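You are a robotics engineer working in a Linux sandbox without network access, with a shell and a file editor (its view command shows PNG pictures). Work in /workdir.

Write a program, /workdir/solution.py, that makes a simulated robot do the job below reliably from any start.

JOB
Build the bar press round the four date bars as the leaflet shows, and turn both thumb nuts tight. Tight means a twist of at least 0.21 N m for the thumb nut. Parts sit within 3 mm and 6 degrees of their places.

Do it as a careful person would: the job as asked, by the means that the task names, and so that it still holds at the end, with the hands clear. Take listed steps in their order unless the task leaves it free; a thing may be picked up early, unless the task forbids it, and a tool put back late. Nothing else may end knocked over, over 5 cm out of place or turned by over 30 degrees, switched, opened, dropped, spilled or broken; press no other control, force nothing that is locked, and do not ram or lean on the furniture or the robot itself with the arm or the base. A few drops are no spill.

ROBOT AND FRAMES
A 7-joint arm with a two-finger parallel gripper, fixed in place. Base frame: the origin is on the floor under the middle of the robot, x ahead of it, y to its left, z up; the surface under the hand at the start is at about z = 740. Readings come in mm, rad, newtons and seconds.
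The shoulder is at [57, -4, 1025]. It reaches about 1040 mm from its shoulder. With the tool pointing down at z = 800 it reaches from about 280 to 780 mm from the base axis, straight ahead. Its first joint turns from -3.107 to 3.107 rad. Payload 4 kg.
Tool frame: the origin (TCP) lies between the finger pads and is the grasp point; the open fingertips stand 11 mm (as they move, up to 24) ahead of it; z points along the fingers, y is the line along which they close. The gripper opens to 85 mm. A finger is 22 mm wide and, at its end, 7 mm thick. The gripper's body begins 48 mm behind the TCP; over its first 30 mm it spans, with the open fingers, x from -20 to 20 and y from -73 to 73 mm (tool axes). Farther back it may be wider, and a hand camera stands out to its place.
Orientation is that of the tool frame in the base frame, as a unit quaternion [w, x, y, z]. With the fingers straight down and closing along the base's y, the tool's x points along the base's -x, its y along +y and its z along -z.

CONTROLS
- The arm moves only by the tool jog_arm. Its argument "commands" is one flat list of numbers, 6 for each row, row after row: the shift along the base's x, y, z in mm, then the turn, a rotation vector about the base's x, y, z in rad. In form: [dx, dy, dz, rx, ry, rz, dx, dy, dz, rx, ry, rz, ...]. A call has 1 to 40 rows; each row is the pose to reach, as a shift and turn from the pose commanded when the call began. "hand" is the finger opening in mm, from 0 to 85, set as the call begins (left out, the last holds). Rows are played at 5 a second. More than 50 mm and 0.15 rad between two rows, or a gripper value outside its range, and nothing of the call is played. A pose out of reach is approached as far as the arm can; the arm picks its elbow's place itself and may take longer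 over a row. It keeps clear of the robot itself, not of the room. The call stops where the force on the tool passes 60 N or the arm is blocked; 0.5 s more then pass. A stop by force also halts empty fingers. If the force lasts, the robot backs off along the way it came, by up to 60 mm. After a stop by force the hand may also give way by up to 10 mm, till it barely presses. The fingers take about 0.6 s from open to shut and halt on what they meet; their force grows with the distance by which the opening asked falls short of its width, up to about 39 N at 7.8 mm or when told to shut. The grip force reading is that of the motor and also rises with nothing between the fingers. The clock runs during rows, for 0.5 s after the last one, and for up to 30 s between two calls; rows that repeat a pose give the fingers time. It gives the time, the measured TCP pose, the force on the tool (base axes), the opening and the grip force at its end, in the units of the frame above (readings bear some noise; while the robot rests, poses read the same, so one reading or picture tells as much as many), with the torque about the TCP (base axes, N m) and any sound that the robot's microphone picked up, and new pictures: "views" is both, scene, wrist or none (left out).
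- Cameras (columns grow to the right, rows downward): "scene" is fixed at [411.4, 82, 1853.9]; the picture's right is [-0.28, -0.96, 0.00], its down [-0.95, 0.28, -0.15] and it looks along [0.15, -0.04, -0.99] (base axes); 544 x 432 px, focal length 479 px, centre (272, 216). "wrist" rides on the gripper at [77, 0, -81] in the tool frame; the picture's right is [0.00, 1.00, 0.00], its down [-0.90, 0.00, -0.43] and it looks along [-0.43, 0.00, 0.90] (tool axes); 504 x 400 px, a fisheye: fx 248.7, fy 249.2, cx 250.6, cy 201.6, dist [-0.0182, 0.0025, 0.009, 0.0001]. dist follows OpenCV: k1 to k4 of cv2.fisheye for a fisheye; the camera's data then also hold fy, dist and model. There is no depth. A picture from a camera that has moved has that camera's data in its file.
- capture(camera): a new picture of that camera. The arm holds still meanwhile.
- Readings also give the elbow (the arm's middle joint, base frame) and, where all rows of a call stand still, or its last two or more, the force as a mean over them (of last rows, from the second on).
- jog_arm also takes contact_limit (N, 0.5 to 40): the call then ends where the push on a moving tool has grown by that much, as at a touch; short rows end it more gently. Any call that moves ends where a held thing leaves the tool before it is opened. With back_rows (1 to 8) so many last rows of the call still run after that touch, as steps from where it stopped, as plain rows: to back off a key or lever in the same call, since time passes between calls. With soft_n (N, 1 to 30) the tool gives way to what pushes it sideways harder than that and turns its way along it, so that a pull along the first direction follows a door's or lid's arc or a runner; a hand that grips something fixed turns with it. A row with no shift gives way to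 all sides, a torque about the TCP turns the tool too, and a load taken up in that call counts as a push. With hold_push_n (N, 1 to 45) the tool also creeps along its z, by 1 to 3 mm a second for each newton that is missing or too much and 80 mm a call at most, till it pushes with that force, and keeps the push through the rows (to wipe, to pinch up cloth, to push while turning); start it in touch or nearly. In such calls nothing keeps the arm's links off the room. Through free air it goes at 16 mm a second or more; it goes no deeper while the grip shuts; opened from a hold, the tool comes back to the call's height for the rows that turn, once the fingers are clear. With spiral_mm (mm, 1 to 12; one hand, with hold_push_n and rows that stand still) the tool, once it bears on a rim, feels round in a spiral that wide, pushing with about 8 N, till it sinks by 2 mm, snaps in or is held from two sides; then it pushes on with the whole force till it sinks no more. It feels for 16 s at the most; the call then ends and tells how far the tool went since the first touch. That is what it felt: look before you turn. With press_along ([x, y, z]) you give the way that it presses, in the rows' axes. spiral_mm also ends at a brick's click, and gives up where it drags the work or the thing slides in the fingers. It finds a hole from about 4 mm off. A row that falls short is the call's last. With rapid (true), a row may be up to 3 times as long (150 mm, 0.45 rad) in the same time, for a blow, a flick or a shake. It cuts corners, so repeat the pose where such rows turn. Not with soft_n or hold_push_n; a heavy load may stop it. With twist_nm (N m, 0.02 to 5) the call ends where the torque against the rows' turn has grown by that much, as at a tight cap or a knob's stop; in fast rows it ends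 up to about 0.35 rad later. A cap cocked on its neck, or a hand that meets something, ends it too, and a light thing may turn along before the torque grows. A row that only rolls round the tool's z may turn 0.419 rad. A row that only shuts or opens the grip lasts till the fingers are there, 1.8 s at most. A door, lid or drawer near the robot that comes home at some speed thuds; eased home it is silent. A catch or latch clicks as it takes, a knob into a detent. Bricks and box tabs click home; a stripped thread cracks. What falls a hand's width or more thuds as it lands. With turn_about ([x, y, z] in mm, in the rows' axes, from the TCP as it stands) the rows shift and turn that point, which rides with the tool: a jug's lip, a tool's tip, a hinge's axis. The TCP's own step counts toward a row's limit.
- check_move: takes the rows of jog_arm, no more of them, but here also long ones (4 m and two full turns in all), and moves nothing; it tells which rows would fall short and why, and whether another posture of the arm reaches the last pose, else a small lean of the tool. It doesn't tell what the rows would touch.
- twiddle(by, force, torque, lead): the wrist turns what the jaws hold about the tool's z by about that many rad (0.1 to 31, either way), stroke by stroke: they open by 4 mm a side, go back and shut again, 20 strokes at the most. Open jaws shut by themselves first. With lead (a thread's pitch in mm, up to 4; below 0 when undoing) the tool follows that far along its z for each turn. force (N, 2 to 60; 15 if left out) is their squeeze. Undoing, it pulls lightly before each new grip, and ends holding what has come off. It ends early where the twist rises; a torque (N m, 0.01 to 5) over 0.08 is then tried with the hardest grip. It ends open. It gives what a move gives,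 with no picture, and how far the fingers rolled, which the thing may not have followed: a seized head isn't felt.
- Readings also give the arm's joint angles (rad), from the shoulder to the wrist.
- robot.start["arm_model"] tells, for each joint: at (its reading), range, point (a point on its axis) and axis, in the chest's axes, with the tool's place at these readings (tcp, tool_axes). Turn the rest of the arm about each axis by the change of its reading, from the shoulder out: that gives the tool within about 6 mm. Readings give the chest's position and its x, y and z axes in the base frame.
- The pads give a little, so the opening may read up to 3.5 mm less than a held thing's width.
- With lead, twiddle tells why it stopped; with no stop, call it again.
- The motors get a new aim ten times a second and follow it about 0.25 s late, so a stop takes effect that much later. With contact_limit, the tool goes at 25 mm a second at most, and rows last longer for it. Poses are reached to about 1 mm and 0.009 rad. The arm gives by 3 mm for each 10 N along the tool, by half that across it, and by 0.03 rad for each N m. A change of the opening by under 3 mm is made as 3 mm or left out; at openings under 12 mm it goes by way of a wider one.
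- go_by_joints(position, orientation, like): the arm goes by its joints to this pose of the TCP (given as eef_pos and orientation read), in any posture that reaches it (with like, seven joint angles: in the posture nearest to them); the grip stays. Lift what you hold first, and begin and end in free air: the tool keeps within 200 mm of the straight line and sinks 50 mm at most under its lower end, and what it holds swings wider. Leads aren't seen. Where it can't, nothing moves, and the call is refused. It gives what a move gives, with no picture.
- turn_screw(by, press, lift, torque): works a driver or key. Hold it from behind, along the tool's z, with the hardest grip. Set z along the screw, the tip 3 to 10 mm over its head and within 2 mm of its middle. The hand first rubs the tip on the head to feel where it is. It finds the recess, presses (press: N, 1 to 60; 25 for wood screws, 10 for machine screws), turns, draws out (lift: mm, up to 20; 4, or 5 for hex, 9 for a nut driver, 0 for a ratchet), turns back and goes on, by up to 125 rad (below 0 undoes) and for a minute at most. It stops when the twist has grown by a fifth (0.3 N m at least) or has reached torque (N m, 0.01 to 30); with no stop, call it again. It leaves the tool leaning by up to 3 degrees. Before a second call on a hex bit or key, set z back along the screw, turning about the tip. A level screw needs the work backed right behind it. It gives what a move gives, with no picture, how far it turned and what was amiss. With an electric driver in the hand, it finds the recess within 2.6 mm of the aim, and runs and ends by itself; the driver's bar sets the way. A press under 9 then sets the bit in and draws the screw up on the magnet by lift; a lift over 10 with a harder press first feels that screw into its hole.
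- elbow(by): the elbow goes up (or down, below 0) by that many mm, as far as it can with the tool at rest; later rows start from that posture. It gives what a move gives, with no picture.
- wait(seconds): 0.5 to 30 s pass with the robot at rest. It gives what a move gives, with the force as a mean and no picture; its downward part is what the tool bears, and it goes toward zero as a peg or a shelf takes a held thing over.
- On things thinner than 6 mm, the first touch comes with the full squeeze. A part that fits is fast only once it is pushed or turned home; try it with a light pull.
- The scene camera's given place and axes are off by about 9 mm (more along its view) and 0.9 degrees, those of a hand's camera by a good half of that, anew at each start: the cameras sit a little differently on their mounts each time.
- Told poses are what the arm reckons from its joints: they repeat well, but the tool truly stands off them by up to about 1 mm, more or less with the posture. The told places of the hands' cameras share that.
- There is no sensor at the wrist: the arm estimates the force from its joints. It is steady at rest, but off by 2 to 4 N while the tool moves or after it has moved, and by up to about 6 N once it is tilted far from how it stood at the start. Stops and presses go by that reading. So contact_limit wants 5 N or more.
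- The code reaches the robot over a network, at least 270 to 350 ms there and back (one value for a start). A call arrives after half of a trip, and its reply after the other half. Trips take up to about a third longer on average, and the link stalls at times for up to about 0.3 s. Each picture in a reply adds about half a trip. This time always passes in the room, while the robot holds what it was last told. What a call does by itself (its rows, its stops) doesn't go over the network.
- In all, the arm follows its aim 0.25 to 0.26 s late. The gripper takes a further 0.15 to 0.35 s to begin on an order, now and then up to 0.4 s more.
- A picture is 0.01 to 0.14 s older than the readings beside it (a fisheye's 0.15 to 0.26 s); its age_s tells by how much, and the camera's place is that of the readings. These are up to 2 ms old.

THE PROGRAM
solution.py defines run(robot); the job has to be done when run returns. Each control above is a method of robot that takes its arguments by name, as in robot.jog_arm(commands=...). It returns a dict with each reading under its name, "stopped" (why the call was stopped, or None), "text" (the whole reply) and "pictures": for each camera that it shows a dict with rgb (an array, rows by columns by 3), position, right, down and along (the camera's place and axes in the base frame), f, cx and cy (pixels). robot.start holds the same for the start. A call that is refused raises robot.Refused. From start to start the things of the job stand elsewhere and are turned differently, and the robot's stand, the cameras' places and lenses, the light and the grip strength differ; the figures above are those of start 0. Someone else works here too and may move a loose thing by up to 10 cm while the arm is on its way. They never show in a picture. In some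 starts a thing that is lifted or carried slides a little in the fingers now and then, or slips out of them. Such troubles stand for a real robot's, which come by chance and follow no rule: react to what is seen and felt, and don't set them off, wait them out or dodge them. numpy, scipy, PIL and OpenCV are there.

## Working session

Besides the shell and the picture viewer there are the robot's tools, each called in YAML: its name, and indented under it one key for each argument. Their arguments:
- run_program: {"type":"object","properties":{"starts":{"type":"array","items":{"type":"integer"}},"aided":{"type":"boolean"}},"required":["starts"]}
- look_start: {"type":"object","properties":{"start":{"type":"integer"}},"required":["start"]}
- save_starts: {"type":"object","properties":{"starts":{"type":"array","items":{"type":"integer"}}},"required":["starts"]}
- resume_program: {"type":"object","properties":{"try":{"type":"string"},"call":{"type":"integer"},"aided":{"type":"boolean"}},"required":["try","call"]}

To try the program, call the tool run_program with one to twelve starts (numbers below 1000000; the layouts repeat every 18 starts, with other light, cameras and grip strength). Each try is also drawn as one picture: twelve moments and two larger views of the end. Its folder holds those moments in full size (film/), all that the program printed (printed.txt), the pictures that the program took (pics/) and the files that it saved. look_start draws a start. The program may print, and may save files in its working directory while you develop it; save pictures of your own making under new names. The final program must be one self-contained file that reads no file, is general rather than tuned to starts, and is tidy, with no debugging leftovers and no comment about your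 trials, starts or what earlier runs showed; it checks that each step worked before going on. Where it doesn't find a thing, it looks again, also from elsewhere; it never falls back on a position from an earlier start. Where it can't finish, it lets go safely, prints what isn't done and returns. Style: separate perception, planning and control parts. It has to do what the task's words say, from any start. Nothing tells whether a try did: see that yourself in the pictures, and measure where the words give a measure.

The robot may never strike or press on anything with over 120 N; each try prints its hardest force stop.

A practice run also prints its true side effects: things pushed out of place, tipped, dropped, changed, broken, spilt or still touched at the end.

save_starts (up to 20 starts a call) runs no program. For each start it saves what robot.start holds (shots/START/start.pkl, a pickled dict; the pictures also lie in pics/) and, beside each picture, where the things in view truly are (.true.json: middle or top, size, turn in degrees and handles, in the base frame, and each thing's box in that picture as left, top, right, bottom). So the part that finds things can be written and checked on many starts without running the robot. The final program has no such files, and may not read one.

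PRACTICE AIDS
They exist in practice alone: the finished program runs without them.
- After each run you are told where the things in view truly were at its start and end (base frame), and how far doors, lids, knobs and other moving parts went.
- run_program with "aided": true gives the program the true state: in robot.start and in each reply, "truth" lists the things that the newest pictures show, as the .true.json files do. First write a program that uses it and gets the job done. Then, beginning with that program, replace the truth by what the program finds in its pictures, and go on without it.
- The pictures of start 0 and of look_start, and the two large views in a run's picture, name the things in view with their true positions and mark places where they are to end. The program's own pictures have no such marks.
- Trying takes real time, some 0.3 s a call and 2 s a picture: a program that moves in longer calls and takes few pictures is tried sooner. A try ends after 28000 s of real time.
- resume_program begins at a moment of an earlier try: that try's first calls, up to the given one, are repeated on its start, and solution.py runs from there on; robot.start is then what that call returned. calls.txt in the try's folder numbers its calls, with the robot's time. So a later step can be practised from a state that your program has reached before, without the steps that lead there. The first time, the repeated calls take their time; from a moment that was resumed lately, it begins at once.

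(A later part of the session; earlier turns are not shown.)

```bash
cd /workdir; cat src/32_find.py src/50_arm.py
```

```text
# ======================================================================================================
# Perception: finding things
# ======================================================================================================

FOUND = 0.4  # the least score of a thing that is really there


class Chart:
    """A rectangle of the table as seen from straight above, put together from views."""
    CELL = 1.5

    def __init__(self, views, low, high, earlier=None):
        self.views = views
        self.earlier = earlier and Chart(earlier, low, high)  # outlines that these views show too hardly count
        self.grid = np.stack(np.meshgrid(*[np.arange(a, b, self.CELL) for a, b in zip(low, high)], indexing="ij"), -1)
        self.levels = {}
        self.seen = None

    def tone(self, height):
        """The tones of what lies at this height; the nearer a view, the more it counts."""
        if height not in self.levels:
            points = np.dstack([self.grid, np.full(self.grid.shape[:2], height)])
            total, weights = 0, 1e-9
            for view in self.views:
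                pixels = view.pixels(points)
                clear = np.minimum(view.margin(pixels), view.camera.lens["cy"] + 32 - pixels[..., 1])
                weight = ramp(clear, 0, 15) * (300 / np.linalg.norm(points - view.eye[:3, 3], axis=-1)) ** 12
                total = total + weight[..., None] * (tones(view.at(pixels)) - view.wood())
                weights = weights + weight[..., None]
            self.levels[height] = (total / weights).astype(np.float32)
            self.seen = weights[..., 0] > 1e-6
        return self.levels[height]

    def outlines(self, colour, height, directions):
        """For each direction: where a face of this colour has an edge that looks out that way."""
        def slide(layer, by):
            matrix = np.array([[1, 0, -by[1] / self.CELL], [0, 1, -by[0] / self.CELL]])
            return cv2.warpAffine(layer, matrix, layer.shape[1::-1], borderMode=cv2.BORDER_REPLICATE)

        tone = self.tone(height)
        like = likeness(colour, tone).astype(np.float32)
        maps = []
        for out in directions:
            step = slide(tone, 1.5 * out) - slide(tone, -1.5 * out)
            side = np.cross(Z, out)
            clear = edge_strength(step) * (1 - 0.7 * edge_strength((slide(tone, side) - slide(tone, -side)) / 2))
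            maps.append(cv2.dilate(clear * (0.15 + 0.85 * slide(like, -2 * out)) * (1 - 0.35 * slide(like, 3 * out)),
                                   np.ones((3, 3), np.uint8)))
        if self.earlier:
            maps = [np.maximum(new - old, 0.2 * new) for new, old in zip(maps, self.earlier.outlines(colour, height, directions))]
        return maps

    def guesses(self, shape, rest, count):
        """Up to count likely places of a shape that lies so, best first."""
        edges = shape.edges.moved(rest)
        edges = edges[(edges.first[:, 2] > 0.9) | (edges.second[:, 2] > 0.9)]
        if shape is BASE:
            edges = edges[edges.points[:, 2] < rest[2, 3] + BASE_TOP + 1]
        lengthwise = np.abs(edges.along[:, 0]) > 0.7
        groups = [np.flatnonzero(lengthwise == flag) for flag in (True, False)]
        edges = edges[np.concatenate([group[np.linspace(0, len(group) - 1, 32).astype(int)] for group in groups])]
        heights = np.round(edges.points[:, 2] / 2) * 2
        facing = heading((edges.first + edges.second).T)
        pad = int(shape.span / 2 / self.CELL) + 2
        maps = {height: [np.pad(layer, pad) for layer in self.outlines(shape.colour, height, circle(16))]
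                for height in set(heights)}
        rows, columns = self.grid.shape[:2]
        best, angles = np.zeros((2, rows, columns), np.float32)
        turns = 2 if rest[2, 2] < 0.5 else max(shape.turns, 2)
        for angle in np.arange(0, 2 * np.pi / turns, max(5 / shape.size[0], 2 * DEG)):
            cells = np.round(apply(pose(turn=Z * angle), edges.points) / self.CELL).astype(int) + pad
            ways = np.round((facing + angle) * 8 / np.pi).astype(int) % 16
            sums = np.zeros((2, rows, columns), np.float32)
            for k, (row, column, _) in enumerate(cells):
                sums[k // 32] += maps[heights[k]][ways[k]][row:row + rows, column:column + columns]
            score = np.sqrt(sums[0] * sums[1]) / 32  # neither sides nor ends count for much alone
            angles[score > best] = angle
            best = np.maximum(best, score)
        apart = 2 * int(max(shape.size[1] / 2, 8) / self.CELL) + 1
        peaks = np.argwhere((best == cv2.dilate(best, np.ones((apart, apart), np.uint8))) & (best > 0.15))
        peaks = sorted(map(tuple, peaks), key=lambda peak: -best[peak])[:count]
        return [Thing(shape, pose((*self.grid[peak], 0), Z * angles[peak]) @ rest, best[peak]) for peak in peaks]


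def overlap(one, other):
    """Whether two things would take up the same room."""
    if np.linalg.norm(one.centre - other.centre) > (one.shape.span + other.shape.span) / 2:
        return False
    for a, b in ((one, other), (other, one)):
        core = apply(a.place, a.shape.skin * 0.8 + a.shape.centre * 0.2)
        if np.any([solid.distance(core) < 0 for solid in b.solids(1.0)], axis=0).mean() > 0.1:
            return True
    return False


def alike(one, other):
    """Whether two things of a kind lie along the same line and overlap, as seen from above."""
    way, along = (one.centre - other.centre) * (1, 1, 0), one.place[:3, 0]
    if one.shape.turns > 2:
        return np.linalg.norm(way) < 10
    return (abs(along @ other.place[:3, 0]) > 0.97 and abs(way @ along) < one.shape.size[0] / 2
            and np.linalg.norm(np.cross(way, along)) < 12)


def closest_equal(thing, place):
    """Of the places in which the thing looks as it does, the one that is turned least from this place."""
    if thing.shape.turns > 2:
        middle = pose(thing.centre, turn_between(place[:3, 2], thing.place[:3, 2])) @ pose(turn=place[:3, :3])
        return middle @ pose(-thing.shape.centre)
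    return max(thing.shape.equals(thing.place), key=lambda equal: equal[:3, 0] @ place[:3, 0])


def misfit(thing, place):
    """How far the thing is from the place: the shift of its middle, and its turn."""
    turn = rotation_vector(inverse(place) @ closest_equal(thing, place))
    return np.linalg.norm(thing.centre - apply(place, thing.shape.centre)), np.linalg.norm(turn)


def upward_axis(place):
    """The axis of this place, or its opposite, that points most nearly up."""
    up = place[2, :3]
    axis = np.eye(3)[np.argmax(np.abs(up))]
    return axis * np.sign(up @ axis)


def right_way_up(thing):
    """The same thing with its z axis up, if it looks the same either way."""
    if thing.shape in ONE_WAY_UP or thing.place[2, 2] > -0.5:
        return thing
    return replace(thing, place=thing.place @ pose(2 * thing.shape.centre, Y * np.pi))


def tumbled(thing, steps):
    """The thing rolled about its length in so many steps to a full turn, as far as that changes its looks."""
    shape, middle = thing.shape, thing.place @ pose(thing.shape.centre)
    rolls = np.arange(steps if shape in ONE_WAY_UP + (WALL,) else steps // 2) * 2 * np.pi / steps
    axes = circle(8)[:4] if shape.turns > 2 else [X]
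    turns = [roll * axis for roll in rolls for axis in (axes if abs(np.sin(roll)) > 0.1 else [X])]
    return [Thing(shape, middle @ pose(turn=turn) @ pose(-shape.centre)) for turn in turns]


def nearest_views(views, thing, count):
    def cost(view):
        pixel = view.pixels(thing.centre)
        hidden = view.margin(pixel) < 10 or pixel[1] > view.camera.lens["cy"] + 40
        return np.linalg.norm(view.eye[:3, 3] - thing.centre) + 1000 * hidden

    return sorted(views, key=cost)[:count]


def speckled(view, thing):
    """Whether the thing's middle shows the speckles of a date bar."""
    grid = np.stack(np.meshgrid(np.arange(-28, 29, 2.0), np.arange(-6, 7, 2.0)), -1)
    points = apply(thing.place, np.dstack([grid, np.full(grid.shape[:2], thing.shape.centre[2])]))
    bright = tones(view.at(view.pixels(points + 5 * Z)))[..., 0]
    return np.median(np.abs(bright[:, 2:] - bright[:, :-2])) > 0.045


def speckle_height(views, seat, x):
    """The height over the seat at which two views show the same speckles round x, or None if they show none."""
    heights = np.arange(8, 56, 0.5)
    patch = np.stack(np.meshgrid(x + np.arange(-12, 12.1), np.arange(-7, 7.1), 0), -1).reshape(-1, 3)
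    points = apply(seat, patch + heights[:, None, None] * Z)
    one, two = [tones(view.at(view.pixels(points))) - view.wood() for view in views]
    brown = likeness("brown", one).mean(1)
    one, two = [unit(tone[..., 0] - tone[..., 0].mean(1, keepdims=True)) for tone in (one, two)]
    match = (one * two).sum(1) * (brown > 0.3)
    return heights[match.argmax()] if match.max() > 0.7 else None


def bar_shows(views, seat):
    """Whether a date bar lies uncovered in this seat. Its edges are of no use, as they lie in the cell's shade."""
    heights = [speckle_height(views, seat, x) for x in (-18, 18)]
    return all(height and abs(height - BAR.size[2]) < 3.5 for height in heights)


def longest_run(flags):
    """The first and last index of the longest run of true flags."""
    labels, _ = ndimage.label(flags)
    run = np.flatnonzero(labels == np.argmax(np.bincount(labels[labels > 0], minlength=2)))
    return run[[0, -1]]


def free_table(chart, covers):
    """The corners of the table's rectangle in front of the leaflet; the covers are things that lie on it."""
    table = likeness("wood", chart.tone(TABLE_Z)) > 0.5
    points = np.dstack([chart.grid, np.full(table.shape, TABLE_Z + 4)]).reshape(-1, 3)
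    covered = np.any([thing.solids(12)[0].distance(points) < 0 for thing in covers], axis=0).reshape(table.shape)
    table = ndimage.maximum_filter((table & chart.seen) | covered, 5)
    right, left = longest_run(table[covered.any(1)].mean(0) > 0.5)
    near, far = longest_run(table[:, right:left].mean(1) > 0.8)
    return chart.grid[near, right] + 3, chart.grid[far, left] - 3


@dataclass
class Scene:
    """What is known of the table."""
    low: np.ndarray  # corners of the free table top
    high: np.ndarray
    mats: list
    base: Thing
    racks: list = field(default_factory=list)
    built: list = field(default_factory=list)
    loose: list = field(default_factory=list)
    first_views: list = field(default_factory=list)  # of the table before anything was touched
    first_loose: list = field(default_factory=list)

    @property
    def press(self):
        return [self.base] + self.built

    @property
    def things(self):
        return self.mats + self.racks + self.press + self.loose

    @property
    def skyline(self):
        return max(thing.top for thing in self.things)

    @property
    def right_limit(self):
        """The y of the room's wall, which runs along the table's right edge."""
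        return min(self.low[1] - 8, min(mat.centre[1] for mat in self.mats) - MAT.size[0] / 2 - 100)

    def rack_slots(self):
        return [rack.place @ pose(X * x, Z * np.pi / 2) for rack in self.racks for x in RACK_SLOTS]

    def in_rack(self, thing):
        return thing.shape is PLATE and tilt(thing.place) < 30 * DEG and any(
            np.linalg.norm(thing.centre[:2] - slot[:2, 3]) < 10 for slot in self.rack_slots())

    def ground(self, points, supports):
        """The height of the table or of the supports under the points."""
        heights = np.full(len(points), TABLE_Z)
        for solid in [thing.solids()[0] for thing in supports]:
            over = solid.distance(points * (1, 1, 0) + Z * solid.place[2, 3]) < 0
            heights[over] = np.maximum(heights[over], solid.place[2, 3] + solid.half[2])
        return heights

    def rested(self, thing):
        """The thing let down onto its lowest face, till its middle can sink no more."""
        upright = pose(turn=turn_between(thing.place[:3, :3] @ upward_axis(thing.place), Z)) @ thing.place
        place = shifted(thing.shape.resting(upright[:3, :3]), thing.centre * (1, 1, 0))
        points = apply(place, thing.shape.skin)
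        points = points[points[:, 2] < 6]
        heights = self.ground(points, self.mats + [self.base] + ([] if self.in_rack(thing) else self.racks))
        rows = np.column_stack([np.ones(len(points)), points[:, :2] - thing.centre[:2]])
        height, along_x, along_y = linprog([1, 0, 0], -rows, points[:, 2] - heights,
                                           bounds=[(None, None), (-0.5, 0.5), (-0.5, 0.5)]).x
        lean = turn_between(Z, unit(np.array([-along_x, -along_y, 1])))
        return Thing(thing.shape, nudged(place, pose(thing.centre * (1, 1, 0)), np.array([0, 0, height, *lean])))

    def settle(self, guess, views, shift, others, toppled=False):
        """Fits a loose part. It is taken to rest upright on what is under it unless the pictures speak against that."""
        def merit(thing):
            return thing.score - 0.05 * (tilt(thing.place) > 50 * DEG)

        starts = tumbled(guess, 4) if toppled else [guess]
        if guess.shape is WALL and not toppled:
            starts += tumbled(guess, 2)[1:]
        starts = [self.rested(start) for start in starts]
        free = max([fit([start], views, spread_of(shift, 4, 7, 5), others)[0] for start in [guess] + starts], key=merit)
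        rest = max([fit([start], views, spread_of(shift, 0.3, 0.1, 4), others)[0]
                    for start in starts + [self.rested(free)]], key=merit)
        return right_way_up(rest if merit(rest) > merit(free) - 0.05 else free)

    def may_be(self, guess, views):
        """Whether the guess lies on the table, and has speckles just if it is a date bar."""
        on_table = np.all((guess.centre[:2] > self.low - 10) & (guess.centre[:2] < self.high + 10))
        return on_table and (guess.shape.colour != "brown"
                             or speckled(nearest_views(views, guess, 1)[0], guess) == (guess.shape is BAR))

    def upright_parts(self, shape, count, chart, views):
        guesses = chart.guesses(shape, pose(Z * (TABLE_Z + MAT.size[2])), count + 8)
        if shape is PLATE:
            guesses += [Thing(PLATE, slot) for slot in self.rack_slots()]
        guesses += [thing for thing in self.loose if thing.shape is shape and tilt(thing.place) > 20 * DEG]
        return [self.settle(guess, nearest_views(views, guess, 3), 4, self.racks + self.press, shape.colour == "brown")
                for guess in guesses if self.may_be(guess, views)]

    def fallen_parts(self, shape, views):
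        """What may be parts of this kind that lie anyhow, on the table or on other things."""
        chart = Chart(views, self.low - 30, self.high + 30, self.first_views)
        guesses, apart, found = [], [], []
        for height, rest in itertools.product((4, 18, 36), tumbled(Thing(shape, pose()), 4)[:4]):
            guesses += chart.guesses(shape, shifted(shape.resting(rest.place[:3, :3]), Z * (TABLE_Z + height)), 6)
        for guess in sorted(guesses, key=lambda guess: -guess.score):
            taken = [thing for thing in self.built if thing.shape is shape] + apart
            if self.may_be(guess, views) and not any(alike(guess, other) for other in taken):
                apart.append(guess)
        for guess in apart[:6]:
            near, others = nearest_views(views, guess, 3), self.racks + self.press
            fits = [fit([start], near, spread_of(5, 8, 10, 5), others)[0] for start in tumbled(guess, 8)]
            found.append(self.settle(max(fits, key=lambda thing: thing.score), near, 2, others))
        return [thing for thing in found if self.supported(thing) and self.credit(thing) > 0.25]

    def supported(self, thing):
        """Whether the thing touches something, and doesn't reach into the table."""
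        points = apply(thing.place, thing.shape.skin)
        gaps = [solid.distance(points).min() for other in self.things for solid in other.solids()]
        return points[:, 2].min() > TABLE_Z - 4 and min(*gaps, points[:, 2].min() - TABLE_Z) < 4

    def credit(self, thing):
        """How sure the thing is, less what the first views showed of its edges when no such thing lay there."""
        sure = np.sqrt(thing.score * thing.across)
        if not self.first_views or any(old.shape is thing.shape and max(misfit(thing, old.place) / np.array([5, 0.2])) < 1
                                       for old in self.first_loose):
            return sure + 0.2 * self.in_rack(thing)
        earlier = fit([thing], nearest_views(self.first_views, thing, 3), spread_of(0.3, 0.3, 0.2, 0.2))[0]
        return sure - 0.5 * np.sqrt(earlier.score * earlier.across)

    def find_loose(self, views, dropped=None):
        """Finds the rack and all parts that are not built in yet; one of the dropped kind may lie anyhow."""
        chart = Chart(views, self.low - 30, self.high + 30)
        self.racks = [fit([rack], nearest_views(views, rack, 3), spread_of(4, 0.3, 0, 3))[0]
                      for rack in chart.guesses(RACK, pose(Z * (TABLE_Z + MAT.size[2])), 1)]
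        missing = {shape: count - sum(thing.shape is shape for thing in self.built) for shape, count in PARTS.items()}
        found = [thing for shape, count in missing.items() if count for thing in self.upright_parts(shape, count, chart, views)]
        found += self.fallen_parts(dropped, views) if dropped else []
        self.loose = []
        for thing in sorted([thing for thing in found if thing.score > FOUND], key=self.credit, reverse=True):
            if missing[thing.shape] and not any(overlap(thing, other) for other in self.built + self.loose):
                self.loose.append(thing)
                missing[thing.shape] -= 1
        if not self.first_views:
            self.first_views, self.first_loose = views, [replace(thing) for thing in self.loose]

    def follow_press(self, views, spread, others=()):
        """Fits the press, as far as it is built, to the views. Tells whether it is there."""
        self.move_press(pose((*self.base.place[:2, 3], TABLE_Z), Z * heading(self.base.place[:3, 0])))
        fitted = fit(self.press, views, spread, self.loose + list(others))
        if joint_score(fitted) < FOUND - 0.05:
            return False
        self.move_press(fitted[0].place)
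        return True

    def seated(self, shape, seat, views):
        """The part that two views show sitting in this seat, or None."""
        guess = Thing(shape, seat)
        if shape is BAR:
            return guess if bar_shows(views, seat) else None
        if shape is BLOCK and bar_shows(views, shifted(seat, -Z * BAR.size[2])):
            return None
        seated = fit([guess], views, spread_of(0.7, 4 if shape is NUT else 0.3, 0.3, 0.7), self.press)[0]
        free = fit([guess], views, spread_of(2, 5, 5, 3), self.press)[0]
        shift, turn = misfit(free, seat)
        askew = free.score > seated.score + 0.1 and (shift > 3 or turn > 5 * DEG)
        return None if askew or seated.score < FOUND + 0.04 * (shape is BLOCK) else seated

    def move_press(self, place):
        for thing in self.built:
            thing.place = place @ inverse(self.base.place) @ thing.place
        self.base.place = place

    def find_press(self, views):
        """Finds the press again, wherever it stands. Tells whether it did."""
        chart = Chart(views, self.low, self.high)
        fits = []
        for guess in chart.guesses(BASE, pose(Z * TABLE_Z), 5):
            place = max(BASE.equals(guess.place), key=lambda place: place[:3, 0] @ self.base.place[:3, 0])
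            press = [Thing(thing.shape, place @ inverse(self.base.place) @ thing.place) for thing in self.press]
            fits.append(fit(press, nearest_views(views, guess, 4), spread_of(5, 0.3, 0, 3)))
        fits.append(fit(self.press, nearest_views(views, self.base, 4), spread_of(5, 0.3, 0, 3)))
        best = max(fits, key=joint_score)
        if joint_score(best) < FOUND - 0.05:
            return False
        self.move_press(best[0].place)
        return True


def find_scene(views):
    """The table with its mats and the base, or None."""
    chart = Chart(views, (250, -800), (950, 800))
    mats = chart.guesses(MAT, pose(Z * TABLE_Z), 2)
    bases = chart.guesses(BASE, pose(Z * TABLE_Z), 1)
    if len(mats) < 2 or not bases or bases[0].score < 0.6:
        return None
    return Scene(*free_table(chart, mats + bases), mats, bases[0])


def fit_held(shape, grip, view, others):
    """Fits a held part; grip is its place in the tool's frame. Gives the part and whether it has slid in the pads."""
    guess, pads = Thing(shape, view.tool @ grip), view.tool @ pose(Z * 16)
    still, slid = [fit([guess], [view], np.array([x, 0.3, z, 0.5 * DEG, pitch * DEG, 0.4 * DEG]), others, pads)[0]
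                   for x, z, pitch in ((0.7, 0.5, 0.4), (2.5, 5, 5))]
    has_slid = (slid.score - still.score) * still.seen > 3.5 and slid.score > 1.08 * still.score
    return (slid if has_slid else still), has_slid


# ======================================================================================================
# Control: the arm
# ======================================================================================================

HOME = tool_pose((450, 0, 1080), np.pi)
HOME_JOINTS = [0.0, 0.2, 0.0, 1.5, 0.0, 1.45, 0.0]


class Trouble(Exception):
    """A step didn't work; the table has to be looked over before it is tried again."""


class Arm:
    def __init__(self, robot):
        self.robot = robot
        self.camera = Camera(robot.start)
        self.load = np.zeros((0, 3))  # points of what the hand holds, in the tool's frame
        self.skyline = TABLE_Z + STUD_TOP  # the top of the highest thing on the table
        self.read(robot.start)

    def read(self, reply):
        self.reply = reply
        self.tool = tool_place(reply)
        self.gap = reply["finger_gap"]
        expected = middle_yaw(self.tool[:3, 3]) + reply["joint angles"][6]
        self.yaw = expected + wrap(lean_and_yaw(self.tool)[1] - expected)
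        return reply

    def call(self, control, **arguments):
        try:
            return self.read(control(**arguments))
        except self.robot.Refused as refusal:
            raise Trouble(f"the robot refused: {refusal}") from refusal

    def jog(self, rows, **options):
        return self.call(self.robot.jog_arm, commands=[float(value) for row in rows for value in row], **options)

    def twiddle(self, **options):
        return self.call(self.robot.twiddle, **options)

    def unfold(self):
        """Changes to the posture that the planning goes by if the shoulder or the wrist is bent over backward."""
        joints = self.reply["joint angles"]
        if min(joints[1], joints[5]) < 0:
            turn = np.roll(Rotation.from_matrix(HOME[:3, :3]).as_quat(), 1)
            self.call(self.robot.go_by_joints, position=HOME[:3, 3].tolist(), orientation=turn.tolist(), like=HOME_JOINTS)

    def rows_to(self, target, step, high):
        """Rows along a straight line; the yaw goes the way round that the last joint allows."""
        lean, yaw = lean_and_yaw(target)
        middle = middle_yaw(target[:3, 3])
        yaw = self.yaw + wrap(yaw - self.yaw) if abs(wrap(yaw - self.yaw)) < 0.3 else middle + wrap(yaw - middle)
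        start = np.array([*self.tool[:3, 3], *lean_and_yaw(self.tool)[0], self.yaw])
        way = np.array([*target[:3, 3], *lean, yaw]) - start
        whole = abs(way[6]) < 2.4
        way = way if whole else way * 2 / abs(way[6])
        count = int(np.clip(np.ceil(max(np.linalg.norm(way[:3]) / step, (np.linalg.norm(way[3:6]) + abs(way[6])) / 0.13)), 1, 37))
        rows = []
        for point in start + np.linspace(0, 1, count + 1)[1:, None] * way:
            tool = tool_pose(point[:3], point[6], point[3:6])
            tool = raised(tool, self.skyline, self.load) if high else tool
            rows.append([*(tool[:3, 3] - start[:3]), *rotation_vector(tool @ inverse(self.tool))])
        return rows, whole

    def move(self, target, step=36, look=False, high=False, **options):
        """Goes there in a straight line, or else high over everything. Tells whether it got there without a stop."""
        while True:
            rows, whole = self.rows_to(target, step, high)
            views = "wrist" if look and whole else "none"
            if self.jog(rows + rows[-1:] * (2 if look else 1), views=views, **options)["stopped"]:
                return False
            if whole:
                return True

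    def feel(self, target, step, limit=6, **options):
        """Goes there by steps of this length, but stops at a touch. Tells whether it touched nothing."""
        return self.move(target, step, contact_limit=limit, **options)

    def error(self, target):
        """How far the tool is off: in mm, with its turn taken at a hand's length."""
        return np.linalg.norm(target[:3, 3] - self.tool[:3, 3]) + 80 * np.linalg.norm(rotation_vector(inverse(target) @ self.tool))

    def above(self, tool):
        """The pose over this one in which the hand and its load pass over everything."""
        high = raised(tool, self.skyline, self.load)
        if np.linalg.norm(wrist_offset(high)) > FULL_REACH:
            high = raised(within_reach(high), self.skyline, self.load)
        return high

    def rise(self, **options):
        for _ in range(3):
            above = self.above(self.tool)
            if above[2, 3] < self.tool[2, 3] + 3 or self.move(above, 25, **options):
                return

    def travel(self, target, **options):
        """Goes over everything to the place above the target."""
        self.rise()
        above = self.above(target)
        if not self.move(above, high=True, **options) or self.error(above) > 15:
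            raise Trouble(f"the arm didn't get there: {self.reply['stopped']}")

    def set_hand(self, opening):
        self.jog([[0] * 6] * 4, hand=float(opening))

    def view(self):
        """The picture of the last move, or else a new one."""
        if "wrist" not in self.reply["pictures"] or self.reply["stopped"]:
            self.jog([[0] * 6] * 2, views="wrist")
        return View(self.camera, self.reply)

    def look_from(self, target, **options):
        self.travel(target, look=True, **options)
        return self.view()
```

```bash
cd /workdir; cat src/20_models.py; cat nn.sh; cat dev/dbg.py
```

```text
# ======================================================================================================
# Models of the things and of the hand
# ======================================================================================================

@dataclass
class Edges:
    """Points on edges, with the edge's direction and the normals of the two faces that meet there."""
    points: np.ndarray
    along: np.ndarray
    first: np.ndarray
    second: np.ndarray
    smooth: np.ndarray  # lines on a round face, which only show where they form its outline

    def __getitem__(self, which):
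        return Edges(*[column[which] for column in vars(self).values()])

    def moved(self, place):
        turn = place[:3, :3].T
        return Edges(apply(place, self.points), self.along @ turn, self.first @ turn, self.second @ turn, self.smooth)


def stations(half, spacing):
    count = max(4, round(2 * half / spacing))
    return ((np.arange(count) + 0.5) / count * 2 - 1) * half


def circle(count, start=0.0):
    angles = (np.arange(count) + start) * 2 * np.pi / count
    return np.stack([np.cos(angles), np.sin(angles), 0 * angles], 1)


def rim(centre, radius, face, spacing, hole=False):
    for out in circle(max(12, round(2 * np.pi * radius / spacing))):
        yield centre + radius * out, np.cross(Z, out), face, -out if hole else out, False


def edges_of(solid, spacing):
    centre, half = solid.place[:3, 3], solid.half
    if solid.round:
        for face in (Z, -Z):
            yield from rim(centre + face * half[2], half[0], face, spacing)
        for out, before, after in zip(circle(32), circle(32, -0.5), circle(32, 0.5)):
            for height in stations(half[2], spacing):
                yield centre + half[0] * out + height * Z, Z, before, after, True
        return
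    for along, one, two in ((X, Y, Z), (Y, X, Z), (Z, X, Y)):
        for first, second in itertools.product((one, -one), (two, -two)):
            for station in stations(half @ along, spacing):
                yield centre + (first + second) * half + station * along, along, first, second, False


@dataclass(eq=False)
class Shape:
    """A kind of thing. Its origin is under its middle, x runs along it and z is up as it is built in."""
    name: str
    colour: str
    solids: list
    holes: tuple = ()  # x and diameter of holes that run through along z
    spacing: float = 4.0
    turns: int = 2  # in how many turns about z it looks the same
    rounding: float = 0.0  # how far inside of its solids its outline runs

    def __post_init__(self):
        corners = np.array([s.place[:3, 3] + side * s.half for s in self.solids for side in (-1, 1)])
        self.size = np.ptp(corners, axis=0)
        self.span = np.linalg.norm(self.size)
        self.centre = Z * self.size[2] / 2
        self.skin = np.vstack([solid.surface(self.spacing) for solid in self.solids])
        rows = [row for solid in self.solids for row in edges_of(solid.moved(pose(), -self.rounding), self.spacing)]
        edges = Edges(*map(np.array, zip(*rows)))
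        filled = sum(self.contains(edges.points + (self.rounding + 0.2) * (a * edges.first + b * edges.second))
                     for a, b in ((1, 1), (1, -1), (-1, 1)))
        rows = [row for row, count in zip(rows, filled) if row[4] or count in (0, 2)]
        for (x, diameter), (height, face) in itertools.product(self.holes, ((self.size[2], Z), (0, -Z))):
            rows += rim(x * X + height * Z, diameter / 2, face, 1.5, hole=True)
        self.edges = Edges(*map(np.array, zip(*rows)))

    def contains(self, points):
        return np.any([solid.distance(points) < 0 for solid in self.solids], axis=0).astype(int)

    def equals(self, place):
        """The places in which it looks the same as in this one."""
        return [place @ pose(turn=Z * 2 * np.pi * k / self.turns) for k in range(self.turns)]

    def resting(self, turn):
        """Its place when it lies on z = 0 with its middle over the origin, turned so."""
        place = pose(turn=turn) @ pose(-self.centre)
        return shifted(place, -Z * apply(place, self.skin)[:, 2].min())


TABLE_Z = 740.0
STUD_X, STUD_TOP = 108.0, 102.0
PIN_X, PIN_Y = 85.0, 48.0
BASE_TOP = 10.0
GROOVES = (0.0, -35.0, 35.0, -70.0, 70.0)
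CELLS = (-17.5, 17.5, -52.5, 52.5)
RACK_SLOTS = (-88.0, -44.0, 0.0, 44.0, 88.0)

MAT = Shape("mat", "grey", [box(307, 248, 0, 8)], spacing=12)
RACK = Shape("rack", "wood", [box(219, 108, 0, 10)], spacing=8)
BASE = Shape("base", "grey",
             [box(249.1, 123.8, 0, BASE_TOP)]
             + [post(7.6, BASE_TOP, STUD_TOP, x) for x in (-STUD_X, STUD_X)]
             + [post(5.3, BASE_TOP, 25, x, y) for x in (-PIN_X, PIN_X) for y in (-PIN_Y, PIN_Y)], spacing=5)
BASE.edges = BASE.edges[BASE.edges.points[:, 2] > BASE_TOP - 0.1]  # its sides mirror the table
WALL = Shape("wall", "wood",
             [box(190, 11, 0, 28, y=-2.5)]
             + [box(29.8, 7, 0, 28, x, 4.5) for x in CELLS] + [box(22.4, 7, 0, 28, x, 4.5) for x in (-83.8, 83.8)],
             holes=((-PIN_X, 6.8), (PIN_X, 6.8)), turns=1)
PLATE = Shape("plate", "white", [box(88, 3.7, 0, 32)])
BAR = Shape("bar", "brown", [box(75, 27, 0, 20)], spacing=3, rounding=0.9)
BLOCK = Shape("block", "brown", [box(78, 29, 0, 12), box(42.8, 18, 11.5, 34)], spacing=3, rounding=0.45)
BEAM = Shape("beam", "grey", [box(244, 28, 0, 14)], holes=((-STUD_X, 10), (STUD_X, 10)), spacing=5)
SPACER = Shape("spacer", "black", [post(22, 0, 12)], holes=((0, 9.4),), spacing=2, turns=24)
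NUT = Shape("nut", "brass", [post(16, 0, 5), post(29.5, 5, 16)], holes=((0, 8.7),), spacing=2, turns=24)
PARTS = {WALL: 2, PLATE: 5, BAR: 4, BLOCK: 4, BEAM: 1, SPACER: 2, NUT: 2}
ONE_WAY_UP = (BLOCK, NUT)


@dataclass(eq=False)
class Thing:
    shape: Shape
    place: np.ndarray
    score: float = 0.0  # how well the pictures bear it out, from 0 to 1
    seen: int = 0  # how many of its edge points they show
    across: float = 0.0  # the score of only those edges that run across it

    @property
    def centre(self):
        return apply(self.place, self.shape.centre)

    @property
    def top(self):
        return apply(self.place, self.shape.skin)[:, 2].max()

    def solids(self, grow=0.0):
        return [solid.moved(self.place, grow) for solid in self.shape.solids]


def finger_reach(gap):
    """How far the fingertips stand ahead of the TCP."""
    return 24.3 - 57.15 * (1 - np.sqrt(1 - (gap / 114.3 - 0.1) ** 2))


def link(start, end, width, thickness):
    """A link of a finger between two joints, which are given as y and z in the tool's frame."""
    start, end = np.array([0, *start]), np.array([0, *end])
    return Solid(pose((start + end) / 2, X * np.arctan2(end[2] - start[2], end[1] - start[1])),
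                 np.array([width, np.linalg.norm(end - start) + thickness, thickness]) / 2)


def gripper(gap):
    """The fingers and the palm in the tool's frame."""
    tip, inner = finger_reach(gap), gap / 2
    solids = [box(40, 84, -80, -50)]
    for side in (-1, 1):
        knuckle = (side * (inner + 25.5), tip - 51.3)
        solids += [box(22, 7.6, tip - 38, tip, y=side * (inner + 3.8)),
                   link((side * (inner + 7.5), tip - 42), knuckle, 27, 11),
                   link(knuckle, (side * (55.5 + 0.08 * gap), -64 - 0.28 * gap), 27, 11),
                   link((side * 13, -77.5), (side * (inner + 7.5), tip - 44.4), 39, 12)]
    return solids


WRIST = [post(88, -245, -80), post(136, -378, -245), box(65, 80, -130, -66, x=72)]


#!/bin/bash
# nn.sh run from to [all]: notes between calls
f=$(ls -d /workdir/runs/$1*/notes.txt | head -1)
awk -v a=${2:-0} -v b=${3:-99999} -v all=${4:-} '{n=$1; gsub(/[\[\]]/,"",n); if(n+0>=a && n+0<=b && (all!="" || $0 ~ /^\[/)) print}' $f | sed 's/  */ /g; s/\[ /[/g; s/ \]/]/g; s/.views.: .wrist./W/; s/.contact_limit./cl/' | cut -c1-${W:-190}


# ---------------- development only ----------------
import pickle as _pk, time as _tm, traceback as _tb
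np.set_printoptions(suppress=True, linewidth=220, precision=2)
_LOG=[]; _CALLS=[]; _NOTES=[]; _FITS=[]
def _d(t): return f"{t.shape.name} {t.centre[0]:.1f} {t.centre[1]:.1f} {t.centre[2]:.1f} y{heading(t.place[:3,0])/DEG:.1f} t{tilt(t.place)/DEG:.1f} s{t.score:.2f}"
def _note(*a): _NOTES.append(f"[{len(_LOG)-1}] "+' '.join(str(x) for x in a))
def _truth(t):
    for r in _LOG[::-1]:
        if r.get('truth'):
            c=[q for q in r['truth'] if t.shape.name.replace('beam','bridge') in q['name'] and np.linalg.norm(t.centre-q['centre'])<25]
            if c: q=min(c,key=lambda q:np.linalg.norm(t.centre-q['centre'])); return f"| true d{t.centre-q['centre']} y{q['yaw']:.0f} t{q['tilt']}"
            return '| ?'
    return ''
def _keep(tag,views,things): _FITS.append((len(_LOG)-1,tag,[v.n for v in views],[(t.shape.name,t.place.copy(),t.score) for t in things]))
class _Robot:
    def __init__(s,r): s._r=r; s.start=r.start; s.Refused=r.Refused; _LOG.append(r.start); _CALLS.append(('start',{})); r.start['n']=0
    def __getattr__(s,name):
        def call(**kw):
            r=getattr(s._r,name)(**kw); r['n']=len(_LOG); _LOG.append(r); _CALLS.append((name,kw))
            l,y=lean_and_yaw(tool_place(r)); st=(r['stopped'] or '')
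            st='TOUCH' if 'changed by as much' in st else st[:250]
            k={a:(round(b,1) if isinstance(b,float) else b) for a,b in kw.items() if a!='commands' and b!='none'}
            c=np.array(kw['commands'][-6:-3]) if 'commands' in kw else ''
            _NOTES.append(f"   {len(_LOG)-1} {name[:3]} {r['time_s']:.0f}s {c} {k or ''} -> {r['eef_pos']} l{l[:2]/DEG} y{y/DEG:.1f} F{r['force']} g{r['finger_gap']}/{r['finger_force']} q7 {r['joint angles'][6]} {st} {r.get('fingers rolled','')}"+(' TEXT '+' '.join(l for l in r['text'].split('\n') if not l.startswith(('time_s','eef','orient','force','finger_','joint','elbow','chest','truth')))[:400] if name=='twiddle' or 'spiral_mm' in kw else ''))
            return r
        return call
def _wrap(owner,name,after=None,before=None):
    f=getattr(owner,name) if owner is not None else globals()[name]
    def g(*a,**k):
        if before: before(*a,**k)
        r=f(*a,**k)
        if after: after(r,*a,**k)
        return r
    if owner is None: globals()[name]=g
    else: setattr(owner,name,g)
_S={'deep':0}
_wrap(View,'__init__',lambda r,s,c,rep: setattr(s,'n',rep.get('n')))
def _a(r,s,g,v,*a,**k):
    if not _S['deep']: _note('settle',_d(r),_truth(r)); _keep('settle',v,[r])
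_wrap(Scene,'settle',_a)
def _a(r,s,v,*a): _S['deep']=0; _note('loose',len(s.loose),s.low,s.high,'; '.join(_d(t) for t in s.things)); _keep('survey',v,s.things)
_wrap(Scene,'fallen_parts',lambda r,*a:_note('fallen','; '.join(_d(t)+' c%.2f '%a[0].credit(t)+_truth(t) for t in sorted(r,key=lambda t:-a[0].credit(t))[:3])))
_wrap(Scene,'find_loose',_a,lambda *a:_S.update(deep=1))
def _a(r,s,v,*a): _note('press',r,'moved',(s.base.place-_S['b'])[:3,3],_d(s.base)); _keep('press',v,s.press)
_wrap(Scene,'follow_press',_a,lambda s,*a:_S.update(b=s.base.place.copy()))
def _a(r,shape,grip,view,*a):
    r,sl=r; g=inverse(view.tool)@r.place; _note('held SLID' if sl else 'held',_d(r),'d',apply(g,shape.centre)-apply(grip,shape.centre),rotation_vector(g@inverse(grip))/DEG,_truth(r)); _keep('held',[view],[r])
_wrap(None,'fit_held',_a)
def _a(r,c,b,v): _note('calib',_d(r),c.mount[:3,3],rotation_vector(inverse(c.told_mount)@c.mount)/DEG,_truth(r)); _S['mount']=c.mount; _S['wood']=c.wood
_wrap(None,'calibrate',_a)
def _a(r,s,part):
    if r is None: _note('plan none')
    else: g=inverse(r.grip); _note('plan',f'cost {r.cost:.1f} open {r.opening:.0f} at',apply(g,Z*finger_reach(r.handling.width)),'lean',np.round(tilt(g@DOWN)/DEG),'tool lean',np.round(tilt(r.tool@DOWN)/DEG),r.handling.width,r.up,f'{_tm.process_time()-_S["t"]:.1f}s')
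_wrap(Builder,'plan',_a,lambda *a:_S.update(t=_tm.process_time()))
def _a(t,s,shape,seat,v):
    if t is not None: _note('SEATED',_d(t),'off',(inverse(seat)@t.place)[:3,3],_truth(t)); _keep('seated',v,s.press+[t])
_wrap(Scene,'seated',_a)
_wrap(None,'speckle_height',lambda r,*a: r and _note('speckle',r))
_wrap(Builder,'height_over',lambda r,s,seat:_note('height %.1f'%r,(inverse(s.scene.base.place@seat)@s.arm.tool@s.grip)[:2,3]))
_wrap(Builder,'build_in',None,lambda s,shape:_note('=====',shape.name))
_wrap(Builder,'put_aside',None,lambda s:_note('PUT ASIDE'))
_wrap(Trouble,'__init__',None,lambda s,*a:_note('TROUBLE',*a))
_wrap(Builder,'run_down',None,lambda s,way,f:_note('run down',way,[(inverse(s.scene.base.place)@t.place)[:3,3] for t in s.scene.built if t.shape is NUT]))
_wrap(Builder,'touch_down',lambda r,*a:_note('touch %.1f'%r))
_DROP={}   # name: how many are dropped on purpose
_MODES={}
exec(open('/workdir/dev/drops.txt').read())
_BASES={0: (671.0, 44.0), 1: (672.0, 34.0), 2: (468.0, 94.0), 3: (471.0, 87.0), 4: (530.0, 0.0), 5: (574.0, 21.0), 6: (523.0, 38.0), 7: (509.0, 77.0), 8: (659.0, -11.0), 9: (636.0, 20.0), 10: (646.0, 128.0), 11: (563.0, 161.0), 12: (524.0, 113.0), 13: (572.0, 36.0), 14: (639.0, 89.0), 15: (540.0, -62.0), 16: (597.0, 8.0), 17: (585.0, 67.0)}
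_rng=np.random.default_rng()
def _a(s):
    n=s.held.shape.name
    if _DROP.get(n,0)>0:
        _DROP[n]-=1; arm=s.arm; goal=arm.above(free_seats(s.scene,s.held.shape)[0]@inverse(s.grip)); f=_rng.uniform(0,0.9)*(_rng.random()<.7)
        way=(goal[:3,3]-arm.tool[:3,3])*(1,1,0); turn=np.clip(rotation_vector(goal@inverse(arm.tool))[2],-1,1)
        _note('DROP',n,round(f,2)); arm.move(shifted(arm.tool,way*f)@pose(turn=-Z*turn*f)); arm.move(shifted(arm.tool,unit(way)*(110 if f else 3)),hand=float(s.pick.handling.width+8)); arm.set_hand(0)
        raise Trouble('dropped on purpose')
_wrap(Builder,'over_seat',None,_a)
def _nutdiag(s):
    arm=s.arm
    for nut in [t for t in s.scene.built if t.shape is NUT]:
        yaw=heading(nut.centre-s.scene.base.centre)
        if abs(wrap(yaw-middle_yaw(nut.centre)))>2.2: continue
        tool=tool_pose(nut.place[:3,3]+Z*(HANDLING[NUT].tip+finger_reach(29)),yaw)
        arm.travel(tool,hand=42); arm.feel(tool,4,8); out=[]
        def ny():
            arm.jog([[0]*6]*2,views='wrist'); c=[q['yaw'] for q in arm.reply.get('truth',[]) if 'nut' in q['name'] and np.linalg.norm(nut.centre-q['centre'])<12]
            return c[0] if c else None
        out.append(f'yaw {ny()}')
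        for th in (0.12,0.21,0.27,0.33,0.45,0.7):
            arm.move(tool@pose(turn=-Z*0.4),10); arm.move(tool@pose(turn=-Z*0.25),10); t0=arm.reply['torque'][2]
            arm.set_hand(0); t1=arm.reply['torque'][2]; y0=arm.yaw
            arm.jog([[0,0,0,0,0,-0.03*k] for k in range(1,21)],twist_nm=th); st=arm.reply['stopped']; t2=arm.reply['torque'][2]; f=arm.reply['finger_force']; dy=(y0-arm.yaw)/DEG
            arm.set_hand(42); out.append(f"| {th} {'STOP' if st else 'no'} r{dy:.0f} t{t0},{t1},{t2} f{f} yaw {ny()}")
        _note('NUTDIAG',*out); arm.rise()
_tighten=Builder.tighten
def _t(s):
    try: return _tighten(s)
    finally:
        if _DROP.get('diag'): _nutdiag(s)
Builder.tighten=_t
_run=run
def run(robot):
    t=_tm.time()
    b=[q for q in robot.start.get('truth',[]) if 'base' in q['name']]
    if b: _DROP.update(_MODES.get(min(_BASES,key=lambda k:np.linalg.norm(np.subtract(_BASES[k],b[0]['centre'][:2]))),{}))
    try: _run(_Robot(robot))
    except Exception: _NOTES.append(_tb.format_exc()); print(_tb.format_exc()[-600:])
    print('calls',len(_LOG),'pics',sum(bool(r.get('pictures')) for r in _LOG),'robot s',_LOG[-1]['time_s'],'real',round(_tm.time()-t),'cpu',round(_tm.process_time()))
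    open('notes.txt','w').write('\n'.join(_NOTES)+'\n')
    _pk.dump(_LOG,open('log.pkl','wb')); _pk.dump((_CALLS,_FITS,_S),open('dbg.pkl','wb'))
```

```bash
cd /workdir; grep -n "TROUBLE\|DROP\|=====" runs/022_start66/notes.txt | cut -c1-120 | head -60
```

```text
19:[16] ===== wall
52:[36] ===== wall
84:[55] ===== plate
115:[73] ===== plate
147:[92] ===== plate
178:[110] ===== plate
209:[128] ===== plate
241:[147] ===== bar
272:[164] ===== bar
280:[168] TROUBLE the bar was moved
295:[179] ===== bar
326:[196] ===== bar
357:[213] ===== bar
382:[228] TROUBLE the bar isn't held as it should be (opening 25.7 mm)
398:[239] ===== bar
414:[249] TROUBLE the bar isn't held as it should be (opening 26.1 mm)
429:[259] ===== bar
447:[270] TROUBLE the bar isn't held as it should be (opening 26.1 mm)
462:[280] ===== bar
476:[289] TROUBLE the bar doesn't show in the hand
499:[305] ===== bar
513:[314] TROUBLE the bar doesn't show in the hand
536:[330] ===== bar
550:[339] TROUBLE the bar doesn't show in the hand
573:[355] ===== bar
587:[364] TROUBLE the bar doesn't show in the hand
610:[380] ===== bar
624:[389] TROUBLE the bar doesn't show in the hand
647:[405] ===== bar
661:[414] TROUBLE the bar doesn't show in the hand
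684:[430] ===== bar
697:[438] TROUBLE the bar isn't held as it should be (opening 26.1 mm)
713:[449] ===== bar
731:[460] TROUBLE the bar isn't held as it should be (opening 26.1 mm)
746:[470] ===== bar
760:[479] TROUBLE the bar doesn't show in the hand
783:[495] ===== bar
797:[504] TROUBLE the bar doesn't show in the hand
820:[520] ===== bar
834:[529] TROUBLE the bar doesn't show in the hand
857:[545] ===== bar
871:[554] TROUBLE the bar doesn't show in the hand
894:[570] ===== bar
908:[579] TROUBLE the bar doesn't show in the hand
```

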